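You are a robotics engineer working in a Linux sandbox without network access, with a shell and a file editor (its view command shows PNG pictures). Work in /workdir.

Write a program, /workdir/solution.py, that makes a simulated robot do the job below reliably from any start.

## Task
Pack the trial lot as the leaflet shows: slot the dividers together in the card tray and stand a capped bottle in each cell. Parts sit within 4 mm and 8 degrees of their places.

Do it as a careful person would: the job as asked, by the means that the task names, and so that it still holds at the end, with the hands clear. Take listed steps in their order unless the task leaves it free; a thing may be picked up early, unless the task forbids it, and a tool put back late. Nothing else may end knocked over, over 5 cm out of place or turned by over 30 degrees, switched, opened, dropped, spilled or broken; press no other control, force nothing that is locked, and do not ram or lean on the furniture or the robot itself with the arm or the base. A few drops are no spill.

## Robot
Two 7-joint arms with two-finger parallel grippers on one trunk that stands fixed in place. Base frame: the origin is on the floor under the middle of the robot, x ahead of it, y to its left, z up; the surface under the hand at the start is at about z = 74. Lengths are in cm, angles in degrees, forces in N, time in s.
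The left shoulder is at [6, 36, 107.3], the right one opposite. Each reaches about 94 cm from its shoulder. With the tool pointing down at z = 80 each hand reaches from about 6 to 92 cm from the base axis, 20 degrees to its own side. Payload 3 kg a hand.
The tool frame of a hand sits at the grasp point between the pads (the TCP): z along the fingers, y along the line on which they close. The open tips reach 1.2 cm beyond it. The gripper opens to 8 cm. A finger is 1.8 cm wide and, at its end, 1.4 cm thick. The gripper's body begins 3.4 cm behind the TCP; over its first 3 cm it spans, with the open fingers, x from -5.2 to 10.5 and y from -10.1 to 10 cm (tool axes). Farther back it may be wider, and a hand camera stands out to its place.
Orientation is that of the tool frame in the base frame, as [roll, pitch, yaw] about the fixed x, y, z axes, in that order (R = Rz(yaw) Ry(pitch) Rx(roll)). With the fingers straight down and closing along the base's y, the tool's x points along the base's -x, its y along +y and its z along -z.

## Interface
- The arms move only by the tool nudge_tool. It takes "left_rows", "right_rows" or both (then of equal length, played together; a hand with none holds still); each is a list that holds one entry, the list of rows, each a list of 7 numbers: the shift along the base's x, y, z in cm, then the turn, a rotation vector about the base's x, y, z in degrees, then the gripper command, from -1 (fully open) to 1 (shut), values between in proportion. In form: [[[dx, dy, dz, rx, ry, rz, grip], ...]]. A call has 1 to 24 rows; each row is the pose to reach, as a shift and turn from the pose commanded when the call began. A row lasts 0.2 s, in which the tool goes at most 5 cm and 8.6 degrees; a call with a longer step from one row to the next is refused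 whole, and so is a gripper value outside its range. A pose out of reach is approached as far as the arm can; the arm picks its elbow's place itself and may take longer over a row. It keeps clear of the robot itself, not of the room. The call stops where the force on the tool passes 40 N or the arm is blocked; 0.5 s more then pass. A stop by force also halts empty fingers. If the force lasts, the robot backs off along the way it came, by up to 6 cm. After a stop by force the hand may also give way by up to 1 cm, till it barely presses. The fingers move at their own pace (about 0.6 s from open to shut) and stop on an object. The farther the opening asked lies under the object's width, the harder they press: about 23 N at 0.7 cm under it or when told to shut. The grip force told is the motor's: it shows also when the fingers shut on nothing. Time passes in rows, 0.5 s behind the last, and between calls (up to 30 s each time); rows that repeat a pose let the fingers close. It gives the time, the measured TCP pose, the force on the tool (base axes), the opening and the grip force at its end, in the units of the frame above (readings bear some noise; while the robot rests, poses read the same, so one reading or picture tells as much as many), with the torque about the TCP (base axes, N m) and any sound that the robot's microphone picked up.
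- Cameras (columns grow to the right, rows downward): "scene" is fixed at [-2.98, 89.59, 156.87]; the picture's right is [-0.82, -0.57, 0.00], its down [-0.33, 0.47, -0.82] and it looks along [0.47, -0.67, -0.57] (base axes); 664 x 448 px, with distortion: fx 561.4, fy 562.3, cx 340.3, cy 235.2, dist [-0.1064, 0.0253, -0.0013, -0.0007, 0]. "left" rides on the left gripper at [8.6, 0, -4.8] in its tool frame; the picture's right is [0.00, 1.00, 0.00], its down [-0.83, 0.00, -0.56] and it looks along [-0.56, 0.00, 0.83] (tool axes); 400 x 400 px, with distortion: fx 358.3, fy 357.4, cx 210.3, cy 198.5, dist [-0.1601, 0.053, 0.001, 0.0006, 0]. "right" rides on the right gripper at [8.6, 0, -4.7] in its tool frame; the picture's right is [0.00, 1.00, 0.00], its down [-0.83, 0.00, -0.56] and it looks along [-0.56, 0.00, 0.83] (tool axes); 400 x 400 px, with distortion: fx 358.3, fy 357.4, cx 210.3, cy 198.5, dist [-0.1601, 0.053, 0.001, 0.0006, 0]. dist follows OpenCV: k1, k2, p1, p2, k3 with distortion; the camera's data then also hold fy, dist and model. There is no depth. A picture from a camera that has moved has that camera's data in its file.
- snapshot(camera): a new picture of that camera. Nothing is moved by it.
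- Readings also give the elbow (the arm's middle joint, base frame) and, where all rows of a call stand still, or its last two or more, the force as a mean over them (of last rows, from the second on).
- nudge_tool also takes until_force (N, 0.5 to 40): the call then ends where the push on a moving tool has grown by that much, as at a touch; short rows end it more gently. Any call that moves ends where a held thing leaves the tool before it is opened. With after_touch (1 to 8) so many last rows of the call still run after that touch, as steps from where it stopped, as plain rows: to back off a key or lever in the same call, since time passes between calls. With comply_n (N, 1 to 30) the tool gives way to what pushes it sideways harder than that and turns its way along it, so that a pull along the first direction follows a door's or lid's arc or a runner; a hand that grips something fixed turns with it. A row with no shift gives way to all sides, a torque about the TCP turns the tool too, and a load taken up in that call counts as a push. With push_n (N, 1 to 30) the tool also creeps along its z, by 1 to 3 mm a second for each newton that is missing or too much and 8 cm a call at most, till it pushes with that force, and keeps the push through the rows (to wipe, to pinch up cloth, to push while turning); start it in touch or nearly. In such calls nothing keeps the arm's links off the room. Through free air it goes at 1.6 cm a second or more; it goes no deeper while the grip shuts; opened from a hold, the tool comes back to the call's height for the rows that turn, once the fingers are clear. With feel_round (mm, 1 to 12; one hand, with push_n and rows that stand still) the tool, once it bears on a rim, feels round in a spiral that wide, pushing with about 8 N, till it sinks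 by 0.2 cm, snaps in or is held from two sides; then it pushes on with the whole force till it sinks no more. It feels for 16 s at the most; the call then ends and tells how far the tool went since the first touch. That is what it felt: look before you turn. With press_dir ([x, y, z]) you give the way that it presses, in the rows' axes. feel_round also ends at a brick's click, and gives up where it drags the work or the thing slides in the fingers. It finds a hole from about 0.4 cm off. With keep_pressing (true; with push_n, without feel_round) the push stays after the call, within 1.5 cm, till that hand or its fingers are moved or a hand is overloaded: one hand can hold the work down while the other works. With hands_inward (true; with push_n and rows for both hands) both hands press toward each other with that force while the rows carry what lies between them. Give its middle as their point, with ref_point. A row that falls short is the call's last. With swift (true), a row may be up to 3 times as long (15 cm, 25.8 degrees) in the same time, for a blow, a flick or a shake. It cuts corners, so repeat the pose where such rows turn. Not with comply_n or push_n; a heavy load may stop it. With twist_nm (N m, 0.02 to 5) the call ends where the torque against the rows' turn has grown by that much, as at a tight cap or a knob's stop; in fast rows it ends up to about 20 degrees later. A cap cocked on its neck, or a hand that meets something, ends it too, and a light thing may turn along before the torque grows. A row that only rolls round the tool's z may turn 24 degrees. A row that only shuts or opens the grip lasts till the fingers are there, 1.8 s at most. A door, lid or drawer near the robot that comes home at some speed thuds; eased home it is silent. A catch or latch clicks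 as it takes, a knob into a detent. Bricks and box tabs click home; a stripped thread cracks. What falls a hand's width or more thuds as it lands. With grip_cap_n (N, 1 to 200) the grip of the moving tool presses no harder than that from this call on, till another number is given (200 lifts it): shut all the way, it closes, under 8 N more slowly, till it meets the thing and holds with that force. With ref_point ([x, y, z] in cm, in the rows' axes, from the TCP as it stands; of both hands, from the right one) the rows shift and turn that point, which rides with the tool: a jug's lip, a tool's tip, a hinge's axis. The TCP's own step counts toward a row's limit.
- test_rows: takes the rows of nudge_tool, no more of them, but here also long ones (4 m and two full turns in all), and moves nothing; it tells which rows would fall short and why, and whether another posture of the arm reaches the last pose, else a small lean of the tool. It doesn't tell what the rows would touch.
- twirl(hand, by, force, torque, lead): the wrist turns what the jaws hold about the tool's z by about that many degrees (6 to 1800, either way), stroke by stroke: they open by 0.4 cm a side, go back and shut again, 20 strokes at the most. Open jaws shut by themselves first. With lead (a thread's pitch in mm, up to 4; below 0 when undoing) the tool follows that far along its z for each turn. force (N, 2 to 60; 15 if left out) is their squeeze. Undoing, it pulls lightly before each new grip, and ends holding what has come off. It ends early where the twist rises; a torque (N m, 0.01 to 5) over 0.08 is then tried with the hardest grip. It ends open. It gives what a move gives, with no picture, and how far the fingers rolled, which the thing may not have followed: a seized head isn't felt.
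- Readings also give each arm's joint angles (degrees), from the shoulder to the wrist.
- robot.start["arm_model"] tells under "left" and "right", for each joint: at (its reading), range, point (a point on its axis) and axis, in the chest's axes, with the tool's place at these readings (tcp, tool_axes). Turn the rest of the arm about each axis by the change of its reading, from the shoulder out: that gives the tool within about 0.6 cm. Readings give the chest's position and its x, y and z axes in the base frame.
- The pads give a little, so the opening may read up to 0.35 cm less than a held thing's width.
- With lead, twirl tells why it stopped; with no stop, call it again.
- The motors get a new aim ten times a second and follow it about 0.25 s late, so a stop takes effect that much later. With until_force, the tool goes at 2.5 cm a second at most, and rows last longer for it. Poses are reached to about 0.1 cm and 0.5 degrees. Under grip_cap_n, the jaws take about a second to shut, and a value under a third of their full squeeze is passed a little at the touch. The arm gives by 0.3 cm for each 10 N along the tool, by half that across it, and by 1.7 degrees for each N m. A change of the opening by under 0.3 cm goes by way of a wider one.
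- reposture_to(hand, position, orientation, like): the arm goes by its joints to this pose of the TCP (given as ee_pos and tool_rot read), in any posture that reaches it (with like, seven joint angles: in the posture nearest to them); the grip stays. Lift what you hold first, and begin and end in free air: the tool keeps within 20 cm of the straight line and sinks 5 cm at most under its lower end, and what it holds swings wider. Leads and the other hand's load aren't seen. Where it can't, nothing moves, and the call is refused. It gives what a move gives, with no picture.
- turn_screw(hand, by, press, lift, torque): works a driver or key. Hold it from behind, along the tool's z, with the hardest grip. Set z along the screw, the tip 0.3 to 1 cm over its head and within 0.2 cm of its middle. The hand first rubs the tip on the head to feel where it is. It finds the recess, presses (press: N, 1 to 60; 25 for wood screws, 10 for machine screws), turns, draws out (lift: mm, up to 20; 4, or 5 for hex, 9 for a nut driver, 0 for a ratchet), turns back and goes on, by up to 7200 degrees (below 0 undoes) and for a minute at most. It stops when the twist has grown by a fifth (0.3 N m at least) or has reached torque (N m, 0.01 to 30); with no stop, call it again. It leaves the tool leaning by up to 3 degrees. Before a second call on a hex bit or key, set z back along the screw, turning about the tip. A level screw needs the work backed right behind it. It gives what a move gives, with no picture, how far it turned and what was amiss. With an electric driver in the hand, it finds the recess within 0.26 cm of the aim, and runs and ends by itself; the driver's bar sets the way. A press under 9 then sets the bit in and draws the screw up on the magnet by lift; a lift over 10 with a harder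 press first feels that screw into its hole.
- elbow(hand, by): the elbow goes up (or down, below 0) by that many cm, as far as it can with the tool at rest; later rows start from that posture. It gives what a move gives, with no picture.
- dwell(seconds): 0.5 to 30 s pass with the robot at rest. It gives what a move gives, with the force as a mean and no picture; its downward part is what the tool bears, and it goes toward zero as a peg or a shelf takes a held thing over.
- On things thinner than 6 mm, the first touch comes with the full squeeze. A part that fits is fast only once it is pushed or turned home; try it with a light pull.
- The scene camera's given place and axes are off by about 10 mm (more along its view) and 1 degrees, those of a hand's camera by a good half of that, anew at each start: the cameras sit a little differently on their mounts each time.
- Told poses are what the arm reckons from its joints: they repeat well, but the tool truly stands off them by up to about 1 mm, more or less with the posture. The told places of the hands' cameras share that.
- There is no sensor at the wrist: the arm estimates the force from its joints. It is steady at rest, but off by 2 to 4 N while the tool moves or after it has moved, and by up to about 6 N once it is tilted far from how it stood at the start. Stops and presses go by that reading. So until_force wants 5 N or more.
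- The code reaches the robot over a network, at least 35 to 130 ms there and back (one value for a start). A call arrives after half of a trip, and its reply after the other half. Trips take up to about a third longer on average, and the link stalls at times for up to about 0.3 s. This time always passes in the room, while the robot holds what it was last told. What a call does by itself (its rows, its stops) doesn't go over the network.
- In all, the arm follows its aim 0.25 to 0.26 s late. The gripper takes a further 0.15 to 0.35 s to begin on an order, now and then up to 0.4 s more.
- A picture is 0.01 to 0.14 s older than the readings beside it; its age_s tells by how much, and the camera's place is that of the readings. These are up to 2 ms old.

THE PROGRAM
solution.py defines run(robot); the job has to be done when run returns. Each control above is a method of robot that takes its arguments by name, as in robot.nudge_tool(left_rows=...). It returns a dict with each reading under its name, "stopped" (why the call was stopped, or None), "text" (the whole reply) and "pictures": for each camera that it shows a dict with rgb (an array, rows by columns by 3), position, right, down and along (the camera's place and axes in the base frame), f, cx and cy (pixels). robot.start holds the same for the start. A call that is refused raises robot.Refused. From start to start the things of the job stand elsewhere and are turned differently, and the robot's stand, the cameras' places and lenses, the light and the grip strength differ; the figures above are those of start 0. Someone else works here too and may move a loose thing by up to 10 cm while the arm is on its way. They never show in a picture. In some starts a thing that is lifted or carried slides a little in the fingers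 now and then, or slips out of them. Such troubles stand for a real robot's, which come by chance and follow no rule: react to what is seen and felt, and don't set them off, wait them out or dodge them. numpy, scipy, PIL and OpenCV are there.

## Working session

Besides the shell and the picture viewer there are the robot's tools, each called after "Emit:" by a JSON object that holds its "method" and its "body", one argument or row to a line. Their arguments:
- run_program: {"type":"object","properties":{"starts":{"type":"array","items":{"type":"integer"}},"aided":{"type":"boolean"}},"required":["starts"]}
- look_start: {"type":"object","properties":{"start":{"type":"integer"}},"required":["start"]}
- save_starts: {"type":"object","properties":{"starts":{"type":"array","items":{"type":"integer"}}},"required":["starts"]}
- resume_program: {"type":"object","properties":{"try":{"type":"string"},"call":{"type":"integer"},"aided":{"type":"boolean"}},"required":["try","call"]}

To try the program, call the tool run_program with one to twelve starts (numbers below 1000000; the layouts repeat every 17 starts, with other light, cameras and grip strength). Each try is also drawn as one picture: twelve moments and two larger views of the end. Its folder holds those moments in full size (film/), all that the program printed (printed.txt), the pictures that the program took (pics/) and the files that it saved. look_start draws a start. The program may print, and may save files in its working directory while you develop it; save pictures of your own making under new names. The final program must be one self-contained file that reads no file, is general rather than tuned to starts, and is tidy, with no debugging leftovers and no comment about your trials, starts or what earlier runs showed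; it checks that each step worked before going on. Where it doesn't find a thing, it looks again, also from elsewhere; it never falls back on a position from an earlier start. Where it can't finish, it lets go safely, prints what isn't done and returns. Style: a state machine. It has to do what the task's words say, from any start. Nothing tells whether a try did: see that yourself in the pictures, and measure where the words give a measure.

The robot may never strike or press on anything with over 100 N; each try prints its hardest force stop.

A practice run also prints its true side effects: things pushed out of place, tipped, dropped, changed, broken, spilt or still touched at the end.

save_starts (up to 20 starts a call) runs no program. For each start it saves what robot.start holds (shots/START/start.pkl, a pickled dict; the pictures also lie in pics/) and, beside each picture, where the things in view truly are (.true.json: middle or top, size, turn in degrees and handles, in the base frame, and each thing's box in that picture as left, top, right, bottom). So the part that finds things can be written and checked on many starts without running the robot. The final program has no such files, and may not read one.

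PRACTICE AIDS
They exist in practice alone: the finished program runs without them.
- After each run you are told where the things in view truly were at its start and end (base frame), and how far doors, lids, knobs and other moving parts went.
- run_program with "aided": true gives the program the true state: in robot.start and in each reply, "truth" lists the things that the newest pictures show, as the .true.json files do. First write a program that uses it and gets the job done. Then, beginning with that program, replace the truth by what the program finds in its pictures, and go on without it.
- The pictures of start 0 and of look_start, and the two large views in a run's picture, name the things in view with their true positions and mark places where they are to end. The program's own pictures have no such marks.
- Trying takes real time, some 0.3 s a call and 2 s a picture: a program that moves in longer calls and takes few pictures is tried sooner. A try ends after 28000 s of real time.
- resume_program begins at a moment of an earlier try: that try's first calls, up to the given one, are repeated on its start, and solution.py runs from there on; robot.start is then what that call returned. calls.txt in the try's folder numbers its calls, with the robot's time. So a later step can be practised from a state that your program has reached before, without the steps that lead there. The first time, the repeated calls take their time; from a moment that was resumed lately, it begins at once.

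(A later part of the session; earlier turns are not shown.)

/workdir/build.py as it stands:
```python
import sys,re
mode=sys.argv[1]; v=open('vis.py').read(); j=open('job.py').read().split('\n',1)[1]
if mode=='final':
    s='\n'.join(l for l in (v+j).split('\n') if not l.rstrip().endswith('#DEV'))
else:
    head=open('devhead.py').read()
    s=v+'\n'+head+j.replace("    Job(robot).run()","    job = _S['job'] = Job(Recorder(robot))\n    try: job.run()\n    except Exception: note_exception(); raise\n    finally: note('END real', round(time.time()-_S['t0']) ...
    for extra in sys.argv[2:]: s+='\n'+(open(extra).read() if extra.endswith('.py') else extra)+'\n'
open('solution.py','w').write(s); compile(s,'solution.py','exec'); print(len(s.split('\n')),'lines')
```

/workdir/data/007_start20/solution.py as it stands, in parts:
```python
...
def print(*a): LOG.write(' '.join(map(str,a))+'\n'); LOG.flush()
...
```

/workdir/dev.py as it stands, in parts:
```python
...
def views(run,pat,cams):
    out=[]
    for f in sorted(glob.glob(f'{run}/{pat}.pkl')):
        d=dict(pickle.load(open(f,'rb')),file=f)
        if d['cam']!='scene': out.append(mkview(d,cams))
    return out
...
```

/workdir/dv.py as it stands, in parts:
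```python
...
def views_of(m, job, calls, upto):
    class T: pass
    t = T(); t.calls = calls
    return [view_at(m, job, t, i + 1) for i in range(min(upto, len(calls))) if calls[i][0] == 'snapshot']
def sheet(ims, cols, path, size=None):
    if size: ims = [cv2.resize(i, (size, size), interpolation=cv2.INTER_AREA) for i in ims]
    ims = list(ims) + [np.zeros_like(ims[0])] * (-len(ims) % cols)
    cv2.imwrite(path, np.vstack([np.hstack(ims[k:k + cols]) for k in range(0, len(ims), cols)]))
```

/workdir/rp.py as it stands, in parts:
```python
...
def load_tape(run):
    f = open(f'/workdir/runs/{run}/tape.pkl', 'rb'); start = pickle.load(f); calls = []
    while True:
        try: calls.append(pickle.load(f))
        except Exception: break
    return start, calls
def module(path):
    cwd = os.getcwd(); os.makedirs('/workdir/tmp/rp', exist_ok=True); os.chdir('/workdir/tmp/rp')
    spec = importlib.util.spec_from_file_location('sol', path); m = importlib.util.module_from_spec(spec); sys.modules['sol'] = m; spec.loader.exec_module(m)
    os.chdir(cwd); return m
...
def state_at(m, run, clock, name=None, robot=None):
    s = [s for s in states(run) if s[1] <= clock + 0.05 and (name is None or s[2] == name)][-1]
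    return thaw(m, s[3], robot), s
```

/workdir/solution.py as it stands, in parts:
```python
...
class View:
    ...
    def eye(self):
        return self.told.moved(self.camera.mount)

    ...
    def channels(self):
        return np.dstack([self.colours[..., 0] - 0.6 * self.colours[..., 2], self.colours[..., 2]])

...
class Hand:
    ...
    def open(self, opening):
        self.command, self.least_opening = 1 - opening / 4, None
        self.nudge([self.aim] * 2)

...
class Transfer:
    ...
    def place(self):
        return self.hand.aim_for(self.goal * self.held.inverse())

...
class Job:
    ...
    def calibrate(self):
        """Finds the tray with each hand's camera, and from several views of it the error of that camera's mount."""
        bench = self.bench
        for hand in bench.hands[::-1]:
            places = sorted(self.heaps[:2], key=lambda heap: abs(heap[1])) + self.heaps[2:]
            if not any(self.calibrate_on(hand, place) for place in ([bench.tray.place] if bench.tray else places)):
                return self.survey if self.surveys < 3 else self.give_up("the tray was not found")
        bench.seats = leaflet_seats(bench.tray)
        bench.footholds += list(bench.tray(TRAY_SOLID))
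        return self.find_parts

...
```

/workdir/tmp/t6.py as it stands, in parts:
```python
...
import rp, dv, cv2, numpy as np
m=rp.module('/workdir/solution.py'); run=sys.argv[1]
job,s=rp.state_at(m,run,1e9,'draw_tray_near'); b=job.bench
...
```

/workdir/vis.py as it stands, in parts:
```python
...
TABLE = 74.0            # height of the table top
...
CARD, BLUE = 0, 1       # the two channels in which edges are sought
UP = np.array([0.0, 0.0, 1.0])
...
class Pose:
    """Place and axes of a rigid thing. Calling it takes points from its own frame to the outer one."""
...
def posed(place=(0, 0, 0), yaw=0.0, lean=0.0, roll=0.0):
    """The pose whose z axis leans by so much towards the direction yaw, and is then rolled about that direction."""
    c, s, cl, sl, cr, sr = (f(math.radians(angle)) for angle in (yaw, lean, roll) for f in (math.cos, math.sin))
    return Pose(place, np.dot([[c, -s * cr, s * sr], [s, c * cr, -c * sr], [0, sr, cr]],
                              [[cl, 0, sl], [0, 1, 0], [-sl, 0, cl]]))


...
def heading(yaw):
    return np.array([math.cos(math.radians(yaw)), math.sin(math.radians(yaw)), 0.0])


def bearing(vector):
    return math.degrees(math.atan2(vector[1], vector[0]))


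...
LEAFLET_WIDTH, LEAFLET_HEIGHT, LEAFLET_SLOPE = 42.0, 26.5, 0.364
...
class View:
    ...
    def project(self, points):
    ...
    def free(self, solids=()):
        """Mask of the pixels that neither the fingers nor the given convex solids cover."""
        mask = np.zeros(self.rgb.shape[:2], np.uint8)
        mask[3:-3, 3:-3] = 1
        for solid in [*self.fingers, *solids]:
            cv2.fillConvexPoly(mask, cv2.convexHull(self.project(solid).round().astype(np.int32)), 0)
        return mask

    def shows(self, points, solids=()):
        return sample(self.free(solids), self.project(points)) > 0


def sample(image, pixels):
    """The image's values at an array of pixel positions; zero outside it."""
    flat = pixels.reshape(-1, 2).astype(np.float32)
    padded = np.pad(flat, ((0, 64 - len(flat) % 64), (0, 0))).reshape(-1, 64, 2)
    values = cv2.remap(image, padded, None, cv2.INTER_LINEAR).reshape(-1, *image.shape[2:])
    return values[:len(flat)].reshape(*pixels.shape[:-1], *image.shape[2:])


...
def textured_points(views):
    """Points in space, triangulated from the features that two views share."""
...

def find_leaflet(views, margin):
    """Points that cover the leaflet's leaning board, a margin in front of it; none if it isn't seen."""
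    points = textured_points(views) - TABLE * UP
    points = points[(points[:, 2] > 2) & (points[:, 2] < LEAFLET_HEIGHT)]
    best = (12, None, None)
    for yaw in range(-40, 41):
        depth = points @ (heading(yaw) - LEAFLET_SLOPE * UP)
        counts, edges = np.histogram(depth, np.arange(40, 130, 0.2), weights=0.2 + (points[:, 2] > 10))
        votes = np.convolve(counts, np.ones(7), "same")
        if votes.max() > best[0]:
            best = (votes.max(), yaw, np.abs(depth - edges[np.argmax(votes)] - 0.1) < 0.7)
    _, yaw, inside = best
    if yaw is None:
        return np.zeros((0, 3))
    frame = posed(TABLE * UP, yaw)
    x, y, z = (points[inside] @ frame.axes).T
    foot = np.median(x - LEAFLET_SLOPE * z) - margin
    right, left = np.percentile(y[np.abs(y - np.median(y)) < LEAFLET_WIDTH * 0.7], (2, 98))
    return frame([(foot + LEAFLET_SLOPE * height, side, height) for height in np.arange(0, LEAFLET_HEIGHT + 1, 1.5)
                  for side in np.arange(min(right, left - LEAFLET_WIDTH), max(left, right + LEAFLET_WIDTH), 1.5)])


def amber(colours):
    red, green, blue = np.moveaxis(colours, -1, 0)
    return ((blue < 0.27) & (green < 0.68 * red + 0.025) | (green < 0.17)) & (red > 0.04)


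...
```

View /workdir/tmp/a.png

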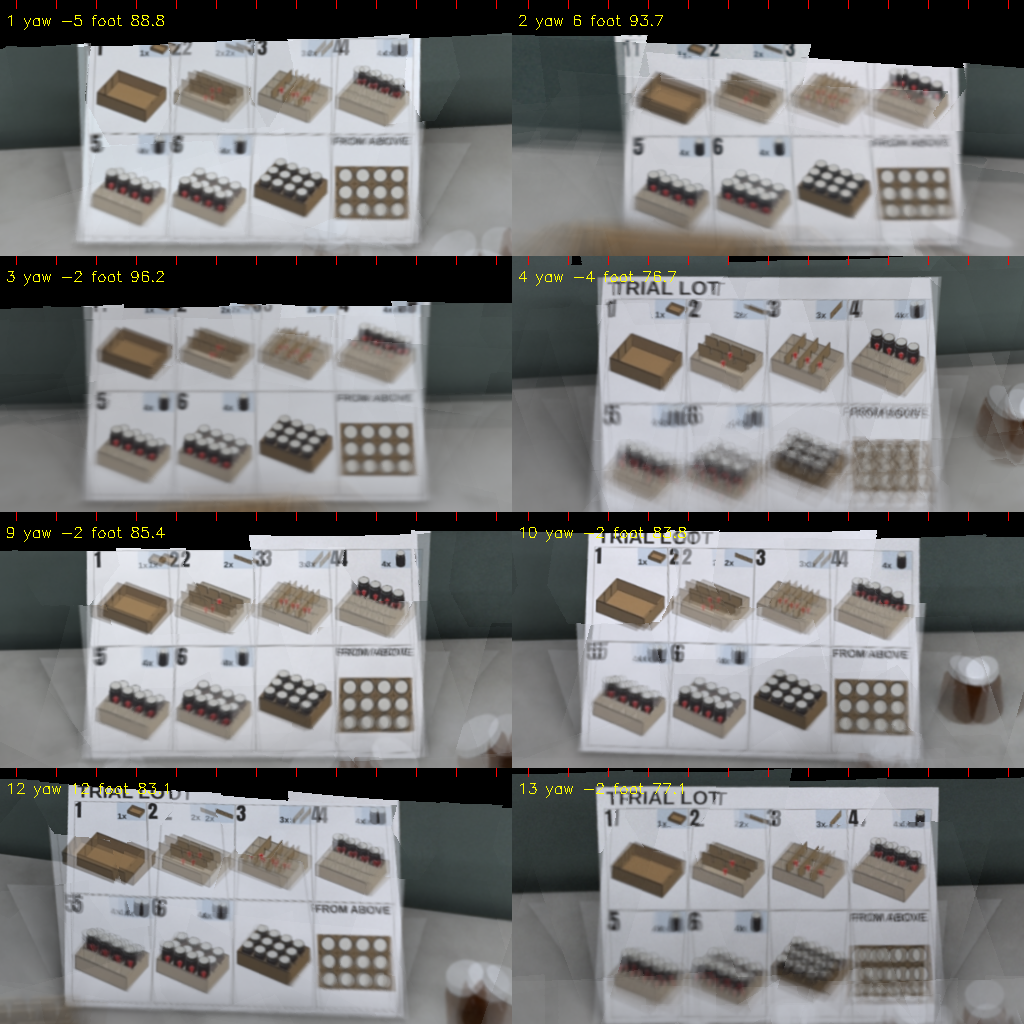

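```bash
cd /workdir && grep -n "test_rows\|refused\|PLAN\|out of reach\|SETBACK" runs/011_start4/log.txt | cut -c1-330 | awk 'NR>14' | awk '!seen[substr($0,index($0,$3),70)]++' | head -34 | cut -c1-290; echo; awk '$1>=680' runs/011_start1/log.txt | grep -v "pic \|sitting\|as much as" | cut -c1-260 | grep -v "STATE \(grasp\|lift\|approach\|lower\)" | head -64
```

```text
350: 562.5 PLAN 12 right bottle seat [0.  0.  3.7] [53.1, -27.6, 82.1, 14.6, -0.3, 0.0] [48.1, -5.8, 82.7, 14.6, -0.0, 0.0]
376: 590.6 PLAN 13 right bottle seat [0.  0.  3.7] [31.9, -12.4, 82.0, 59.5, -0.1, -0.0] [51.5, 10.5, 82.7, 104.5, -0.0, 0.0]
400: 623.6     test_rows left hand would fall short: row 2, 5 (row 2: the arm would meet the other arm; short by 0.9 cm and 1.0 degrees; another posture of the arm reaches the last pose)
401: 623.6   refused left [ 34. -35.  82. -76.   0.   0.] [ 49.   6.  83. -76.  -0.   0.] True True
403: 623.6   refused left [ 34. -35.  82. -98.   0.   0.] [ 49.   6.  83. -76.  -0.   0.] True True
404: 623.6     test_rows left hand would fall short: row 1, 4 (row 1: the arm would meet the other arm; short by 0.9 cm and 1.0 degrees; another posture of the arm reaches the last pose)
405: 623.6   refused left [ 34. -35.  82. -53.   0.   0.] [ 49.   6.  83. -76.  -0.   0.] True True
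406: 623.6 PLAN 14 right bottle seat [0.  0.  3.7] [43.8, -25.1, 82.2, 36.7, -0.1, 0.1] [48.8, 6.0, 82.7, 14.2, -0.0, 0.0]
432: 657.5 PLAN 15 left bottle seat [0.  0.  3.7] [33.8, -35.1, 82.1, -75.8, 0.1, 0.2] [46.2, 1.5, 82.7, -75.8, -0.0, 0.0]
434: 665.0     TEXT left [ 33.8 -34.3  93.7 -75.3   0.3   0.4] [0.2, 2.7, 0.1] 6.24 ['left hand out of reach, approached as far as the arm can: row 1 (row 1: the arm would meet the other arm; short by 0.9 cm and 1.0 degrees)']
451: 665.0 SETBACK back_off the arm keeps being blocked
462: 671.8   refused left [ 34. -35.  82. -98.   0.   0.] [ 46.   2.  83. -76.  -0.   0.] True True
464: 671.8   refused left [ 34. -35.  82. -53.   0.   0.] [ 46.   2.  83. -76.  -0.   0.] True True
466: 671.8   refused left [  34.  -35.   82. -121.    0.    0.] [ 46.   2.  83. -76.  -0.   0.] True True
468: 671.8   refused left [ 34. -35.  82. -31.  -0.   0.] [ 46.   2.  83. -76.  -0.   0.] True True
470: 671.8   refused left [  34.  -35.   82. -143.    0.   -0.] [ 46.   2.  83. -76.  -0.   0.] True True
472: 671.8   refused left [ 34. -35.  82.  -8.  -0.   0.] [ 46.   2.  83. -76.  -0.   0.] True True
474: 671.8   refused left [  34.  -35.   82. -166.    0.   -0.] [ 46.   2.  83. -76.  -0.   0.] True True
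476: 671.8   refused left [ 34. -35.  82. -53.   0.   0.] [46.  2. 83. 14. -0.  0.] True True
478: 671.8   refused left [ 34. -35.  82. -98.   0.   0.] [46.  2. 83. 14. -0.  0.] True True
480: 671.8   refused left [ 34. -35.  82. -98.   0.   0.] [  46.    2.   83. -166.   -0.    0.] True True
482: 671.8   refused left [ 34. -35.  82. -31.  -0.   0.] [46.  2. 83. 14. -0.  0.] True True
484: 671.8   refused left [  34.  -35.   82. -121.    0.    0.] [  46.    2.   83. -166.   -0.    0.] True True
486: 671.8   refused left [ 34. -35.  82.  -8.  -0.   0.] [46.  2. 83. 14. -0.  0.] True True
488: 671.8   refused left [  34.  -35.   82. -143.    0.   -0.] [  46.    2.   83. -166.   -0.    0.] True True
490: 671.8   refused left [ 34. -35.  82.  14.  -0.   0.] [46.  2. 83. 14. -0.  0.] True True
492: 671.8   refused left [ 34. -35.  82.  14.  -0.   0.] [ 46.   2.  83. -76.  -0.   0.] True True
494: 671.8   refused left [  34.  -35.   82. -166.    0.   -0.] [  46.    2.   83. -166.   -0.    0.] True True
496: 671.8   refused left [  34.  -35.   82. -188.    0.   -0.] [ 46.   2.  83. -76.  -0.   0.] True True
498: 671.8   refused left [  34.  -35.   82. -121.    0.    0.] [46.  2. 83. 14. -0.  0.] True True
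499: 671.8     test_rows left hand would fall short: row 3, 6 (row 3: the arm would meet the other arm; short by 0.7 cm and 3.0 degrees; another posture of the arm reaches the last pose)
500: 671.8   refused left [ 34. -35.  82.  37.  -0.   0.] [46.  2. 83. 14. -0.  0.] True True
502: 671.8   refused left [ 34. -35.  82.  37.  -0.   0.] [ 46.   2.  83. -76.  -0.   0.] True True
504: 671.8   refused left [ 34. -35.  82. -53.   0.   0.] [  46.    2.   83. -166.   -0.    0.] True True

 681.8 STATE check_seat
 681.8 fit_tray 0.82 239 [0.04 0.  ] 0.1 <err [ 0.    0.14 -0.  ] 0.5>
 681.8 STATE choose
 681.8 PLAN 15 right bottle aside-lay [ 0.5  0.  -3.1] [89.3, -26.9, 76.8, 140.3, 35.1, 0.0] [55.3, -13.5, 76.8, 180.0, 35.0, 0.0]
 688.5   sight [0.25, 0.76] False [-0.46 -0.51  0.16] 89.7 <err [-0.05  0.08  0.17] tilt 90>
 690.4   sight [0.72, 0.72] False [-0.04 -0.04 -0.09] 92.2 <err [-0.09  0.03  0.08] tilt 90>
 693.2   no grip 5.78 [-1.09  0.86  2.22 -0.06 -0.14 -0.11]
 694.3 SETBACK find_moved a part cannot be gripped
 694.3 STATE find_moved
 712.2   watch [([91.6, -29.6, 76.3], 90, -39, '<err [-0.07  0.1  -0.01] tilt 90>'), ([91.4, -19.6, 76.3], 90, -156, '<err [-0.03  0.14 -0.1 ] tilt 90>')] loose 2 packed 10
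 712.2 STATE choose
 712.2 PLAN 15 right bottle aside-stand [0.4 0.  3.8] [87.9, -21.1, 76.7, 24.3, -17.7, -12.0] [58.8, -13.6, 82.2, -22.5, 72.0, 0.0]
 722.2   sight [0.99, 0.99] False [-0.06  0.03  0.07] 90.3 <err [-0.09  0.17 -0.03] tilt 90>
 724.0   sight [0.84, 0.84] False [-0.02 -0.01  0.03] 90.4 <err [-0.11  0.16  0.  ] tilt 90>
 728.6   gripped 3.94 [ 0.03 -0.01  0.01 -0.32 -0.35 -0.15]
 732.1   hold [1.0, 0.01] [ 0.01  0.14 -0.08] 0.0 <err [-0.09  0.21 -0.07] tilt 91>
 732.1 STATE carry
 740.9   entry [-0.05 -0.    7.98 -0.08 -0.1   0.16] <err [-0.04  0.04  0.08] tilt 0>
 746.1   lowered 0.24 [ 0.05  0.04  0.08 -0.07  0.    0.19]
 746.1 STATE release
 748.8     TEXT right [ 62.9 -15.4  85.7 -22.6  72.    0.2] [-1.7, -0.8, 0.5] 5.14 ['right hand out of reach, approached as far as the arm can: row 4 (row 4: the arm is stretched; short by 1.9 cm and 0.0 degrees)']
 748.8 Traceback (most recent call last):
  File "solution.py", line 1179, in run
    state = state()
  File "solution.py", line 1436, in release
    hand.move(backed(hand.aim, 3), raised(backed(hand.aim, 10), CARRY), step=2.5)
    ~~~~~~~~~^^^^^^^^^^^^^^^^^^^^^^^^^^^^^^^^^^^^^^^^^^^^^^^^^^^^^^^^^^^^^^^^^^^^
  File "solution.py", line 619, in move
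    if self.nudge(part + part[-1:] * 2, **options):
       ~~~~~~~~~~^^^^^^^^^^^^^^^^^^^^^^^^^^^^^^^^^
  File "solution.py", line 611, in nudge
    raise Blocked
<run_path>.Blocked
 748.8 SETBACK back_off the arm keeps being blocked
 748.8 STATE back_off
 751.0 STATE check_tray
 761.8 fit_tray 0.94 1133 [-0.06 -0.05] -0.12 <err [ 0.05  0.08 -0.  ] 0.3>
 761.8   watch [([91.6, -29.6, 76.3], 90, -39, '<err [-0.07  0.1  -0.01] tilt 90>')] loose 2 packed 10
 761.8 STATE choose
 766.4 PLAN 15 right bottle seat [0.  0.  3.7] [58.4, -13.4, 82.1, 45.3, -0.1, -0.2] [58.2, 8.8, 82.7, 45.3, -0.0, 0.0]
 771.5   sight [0.99, 0.99] False [-0.08  0.01 -0.  ] 0.2 <err [-0.13  0.06 -0.03] tilt 0>
 773.3   sight [0.92, 0.92] False [-0.02  0.01  0.05] 0.2 <err [-0.15  0.07  0.02] tilt 0>
 777.8   gripped 3.95 [ 0.05 -0.01  0.04  0.06  0.07  0.1 ]
 780.4   hold [0.81, 0.57] [-0.05  0.07  0.11] 0.3 <err [-0.1  -0.01  0.03] tilt 0>
 780.4 STATE carry
 783.6   hold [0.67, 0.37] [ 0.    0.   -0.01] 0.0 <err [-0.17 -0.01  0.09] tilt 0>
 783.6 fit_tray 0.84 229 [0.03 0.07] 0.06 <err [-0.02  0.11 -0.  ] 0.4>
 785.3   entry [-0.01  0.01  7.98  0.    0.22  0.2 ] <err [-0.09  0.05  0.08] tilt 0>
 790.4   lowered 0.26 [ 0.05 -0.01  0.1   0.01  0.02 -0.2 ]
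 790.4 STATE release
 794.0 STATE check_seat
 794.0 fit_tray 0.85 245 [-0.02 -0.04] -0.01 <err [ 0.02  0.08 -0.  ] 0.4>
 794.0 STATE choose
 794.0 PLAN 16 right bottle aside-lay [-0.6  0.  -3. ] [89.2, -27.8, 76.9, -39.6, -19.5, 12.0] [55.4, -13.5, 76.9, 0.0, -20.0, 0.0]
 800.2   sight [0.92, 0.92] False [-0.07  0.09  0.1 ] 90.7 <err [-0.14  0.19  0.09] tilt 90>
 802.0   sight [1.0, 1.0] False [-0.06  0.08 -0.  ] 90.4 <err [-0.2   0.27  0.09] tilt 90>
 806.4   gripped 4.56 [ 0.02 -0.01  0.04  0.25  0.02 -0.08]
 809.6   hold [1.0, 0.38] [ 0.08  0.07 -0.1 ] 0.2 <err [-0.17  0.27  0.04] tilt 90>
 809.6 STATE carry
 815.9   entry [ 0.01 -0.01  7.92  0.1  -0.3  -0.  ] <err [-0.27  0.08  0.09] tilt 89>
 821.0   lowered 0.27 [ 0.07 -0.01  0.11  0.1   0.2   0.28]
 821.0 STATE release
 825.0 STATE choose
 825.0   refused right [ 62. -14.  76.   0.  45.   0.] [ 58. -14.  82.  45. -45.   0.] False False
```

```bash
cd /workdir && python3 - <<'E'
s=open('vis.py').read()
a=s.index('def find_leaflet'); b=s.index('def amber')
new='''def leaflet_plane(views):
    """The rough pose of the middle of the leaflet's foot, from the printed features on its leaning board; or None."""
    points = textured_points(views) - TABLE * UP
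    points = points[(points[:, 2] > 2) & (points[:, 2] < LEAFLET_HEIGHT)]
    best, pose = 12, None
    for yaw in range(-40, 41):
        depth = points @ (heading(yaw) - LEAFLET_SLOPE * UP)
        counts, edges = np.histogram(depth, np.arange(40, 130, 0.2), weights=0.2 + (points[:, 2] > 10))
        votes = np.convolve(counts, np.ones(7), "same")
        if votes.max() > best:
            best, foot = votes.max(), edges[np.argmax(votes)] + 0.1
            middle = np.median(points[np.abs(depth - foot) < 0.7] @ heading(yaw + 90))
            pose = posed(TABLE * UP, yaw) * Pose((foot, middle, 0))
    return pose


def find_leaflet(views, margin):
    """Points that cover the leaflet's board and its sides, a margin outside them; none if it isn't seen."""
    pose = leaflet_plane(views)
    if pose is None:
        return np.zeros((0, 3))
    half, sides = LEAFLET_WIDTH / 2, np.arange(-36, 36.1, 0.4)
    board = np.array([[(LEAFLET_SLOPE * height, side, height) for side in sides] for height in range(2, 25, 2)])
    masks = [(view, view.free()) for view in views if view.shows(pose(board)).mean() > 0.05]

    def framed(guess):
        """How plainly the views show two bright side edges in that plane, and the pose that lies between them."""
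        steps, width = np.zeros(len(sides) - 2), round(LEAFLET_WIDTH / 0.4)
        for view, mask in masks:
            pixels = view.project(guess(board))
            seen, blue = sample(mask, pixels), sample(view.channels, pixels)[..., BLUE]
            steps += np.sum(np.clip(blue[:, 2:] - blue[:, :-2], -0.3, 0.3) * seen[:, 2:] * seen[:, :-2], axis=0)
        scores = steps[:-width] - steps[width:]
        return scores.max(), guess * Pose((0, sides[np.argmax(scores) + 1] + half, 0))

    for turns, shifts in ((np.arange(-16, 17, 2), np.arange(-4, 4.1)), (np.arange(-2, 2.1, 0.5), np.arange(-1, 1.1, 0.25))):
        guesses = [pose * posed((shift, 0, 0), turn) for turn in turns for shift in shifts]
        pose = max(map(framed, guesses), key=lambda result: result[0])[1]
    heights, half = np.arange(0, LEAFLET_HEIGHT + 1, 1.5), half + margin
    front = [(LEAFLET_SLOPE * z - margin, y, z) for z in heights for y in np.linspace(-half, half, 30)]
    props = [(x, y, z) for z in heights for y in (-half, half) for x in np.arange(LEAFLET_SLOPE * z, 13, 1.5)]
    return pose(front + props)


'''
open('vis.py','w').write(s[:a]+new+s[b:])
E
python3 build.py dev; cat > tmp/t7.py <<'E'
import sys,pickle,time; sys.path.insert(0,'/workdir')
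import rp, dv, cv2, numpy as np
m=rp.module('/workdir/solution.py'); ims=[]
for st in (1,2,3,4,9,10,12,13):
    run=f'011_start{st}'
    job,s=rp.state_at(m,run,1e9,'find_parts'); b=job.bench
    start,calls=rp.load_tape(run); views=dv.views_of(m,job,calls,s[0]); del calls
    t=time.time(); L=m.find_leaflet(views,0); t=time.time()-t
    yaw=m.bearing(L[1]-L[0])-90; fr=m.posed((L[0]+L[29])/2,yaw)
    for h in b.hands: keep=h.camera.mount; h.camera.keep=keep; h.camera.mount=np.zeros(6)
    L0=m.find_leaflet(views[:12],0)
    for h in b.hands: h.camera.mount=h.camera.keep
    print(st,round(t,1),fr.place.round(1),round(yaw,1),'uncalibrated',((L0[0]+L0[29])/2).round(1),round(m.bearing(L0[1]-L0[0])-90,1))
    ys=np.arange(-32,32,0.125)[::-1]; zs=np.arange(-2,30,0.125)[::-1]
    Y,Z=np.meshgrid(ys,zs); P=fr(np.dstack([m.LEAFLET_SLOPE*Z,Y,Z]))
    acc=np.zeros(P.shape); n=np.zeros(P.shape[:2])
    for v in views:
        seen=v.shows(P); acc+=m.sample(v.colours,v.project(P))*seen[...,None]; n+=seen
    im=np.uint8(np.clip(acc/np.maximum(n,1)[...,None]*150,0,255))[...,::-1].copy()
    for x in (256-168,256+168):
        for y in (28,240): cv2.circle(im,(x,y),2,(0,0,255),-1)
    cv2.putText(im,f'{st}',(5,25),0,0.5,(0,255,255)); ims.append(im)
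dv.sheet(ims,2,'tmp/a.png')
E
python3 tmp/t7.py
```

```text
1605 lines
1 1.5 [89.9 13.9 74. ] -4.5 uncalibrated [91.3 14.4 74. ] -6.0
2 2.3 [95.1 -8.6 74. ] 4.5 uncalibrated [95.1 -8.5 74. ] 4.0
3 3.2 [95.8  0.8 74. ] -2.0 uncalibrated [96.   0.9 74. ] -3.0
4 2.5 [75.1 -0.3 74. ] -4.0 uncalibrated [72.9 -0.3 74. ] -7.5
9 1.1 [85.8  5.3 74. ] -1.5 uncalibrated [84.   5.9 74. ] -4.0
10 1.4 [84.5 10.4 74. ] -4.0 uncalibrated [85.  10.3 74. ] -4.0
12 1.3 [82.8 11.1 74. ] 10.5 uncalibrated [84.2 11.1 74. ] 14.5
13 1.2 [76.1 -2.2 74. ] -3.5 uncalibrated [76.3 -2.7 74. ] -4.5
```

View /workdir/tmp/a.png

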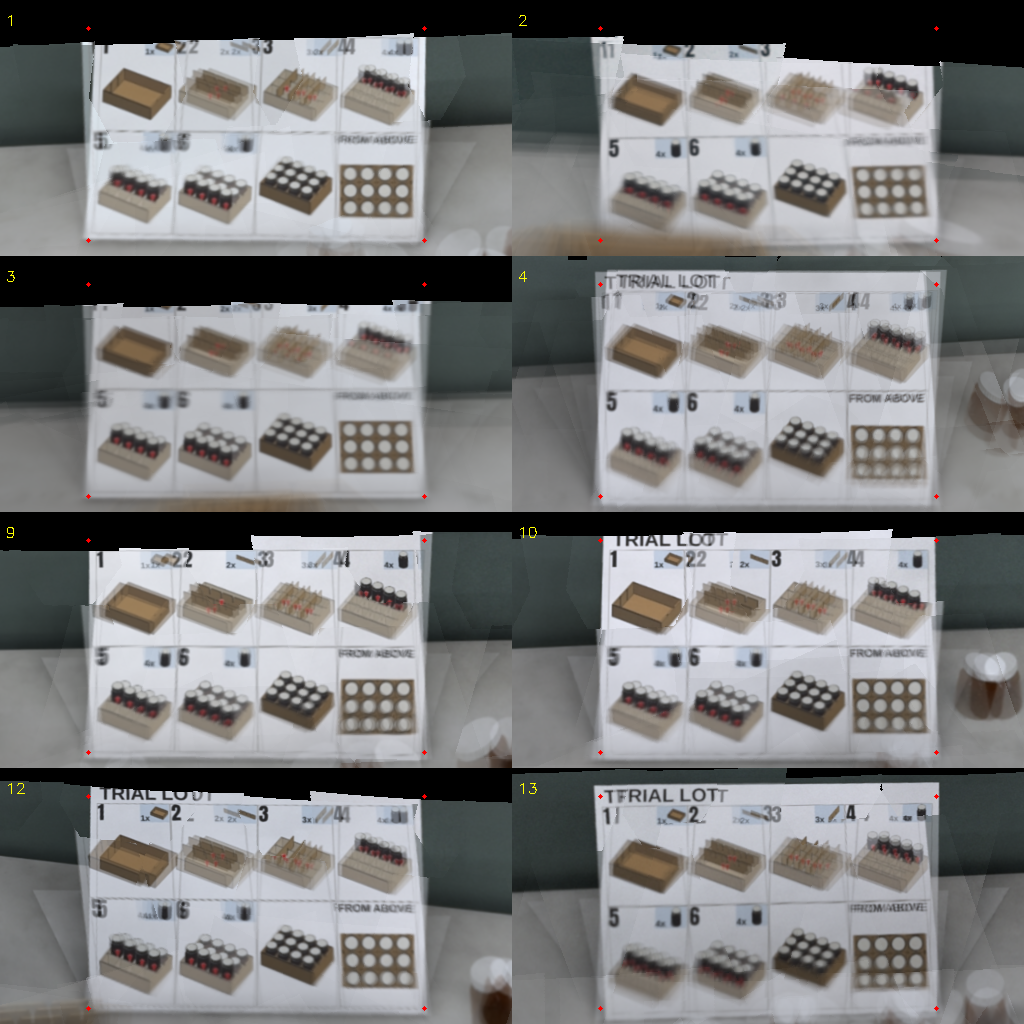

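```bash
cd /workdir && cat > tmp/t8.py <<'E'
import sys,pickle,time; sys.path.insert(0,'/workdir')
import rp, dv, cv2, numpy as np
from scipy.optimize import minimize
m=rp.module('/workdir/solution.py'); ims=[]
for st in (1,2,3,4,9,10,12,13):
    run=f'011_start{st}'
    job,s=rp.state_at(m,run,1e9,'find_parts'); b=job.bench
    start,calls=rp.load_tape(run); views=dv.views_of(m,job,calls,s[0]); del calls
    L=m.find_leaflet(views,0); yaw=m.bearing(L[1]-L[0])-90; fr=m.posed((L[0]+L[29])/2,yaw)
    views=[(v,v.free(),cv2.GaussianBlur(v.channels[...,1],(0,0),2)) for v in views if v.shows(L).mean()>0.05]
    def rect(p,step=0.4,y=20,z0=3,z1=24):
        Y,Z=np.meshgrid(np.arange(-y,y,step)[::-1],np.arange(z0,z1,step)[::-1]); P=(fr*m.posed((p[0],0,0),p[1]))(np.dstack([m.LEAFLET_SLOPE*Z+p[2]*(Z-12)/12,Y,Z]))
        px=[v.project(P) for v,_,_ in views]
        return np.array([m.sample(c,q) for (_,_,c),q in zip(views,px)]),np.array([m.sample(k,q) for (_,k,_),q in zip(views,px)]).astype(float)
    def cost(p):
        a,w=rect(p); mean=(a*w).sum(0)/np.maximum(w.sum(0),1); return (np.abs(a-mean)*w).sum()/np.maximum(w.sum(0)-1,0).sum()
    r=minimize(cost,[0,0,0.5],method='Nelder-Mead',options=dict(initial_simplex=np.vstack([np.zeros(3),np.eye(3)]),xatol=0.03,fatol=1e-4))
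    p=r.x; print(st,'foot shift',round(p[0]-p[2],2),'yaw',round(p[1],1),'slope',round(m.LEAFLET_SLOPE+p[2]/12,3),round(cost([0,0,0]),3),round(r.fun,3))
    if st in (4,13,10,12):
        a,w=rect(p,0.125,32,-2,30); im=np.uint8(np.clip((a*w).sum(0)/np.maximum(w.sum(0),1)*150,0,255))
        for x in (256-168,256+168):
            for y in (28,240): cv2.circle(im,(x,y),2,0,-1)
        ims.append(im)
dv.sheet(ims,2,'tmp/a.png')
E
python3 tmp/t8.py
```

```text
1 foot shift -1.16 yaw -0.7 slope 0.577 0.092 0.073
2 foot shift -1.84 yaw 1.6 slope 0.584 0.081 0.057
3 foot shift -1.28 yaw -0.2 slope 0.578 0.075 0.059
4 foot shift -2.14 yaw -0.1 slope 0.576 0.121 0.074
9 foot shift -1.91 yaw -0.2 slope 0.58 0.085 0.045
10 foot shift -1.74 yaw 0.3 slope 0.577 0.104 0.084
12 foot shift -1.51 yaw -1.0 slope 0.574 0.075 0.04
13 foot shift -2.13 yaw 1.7 slope 0.579 0.111 0.068
```

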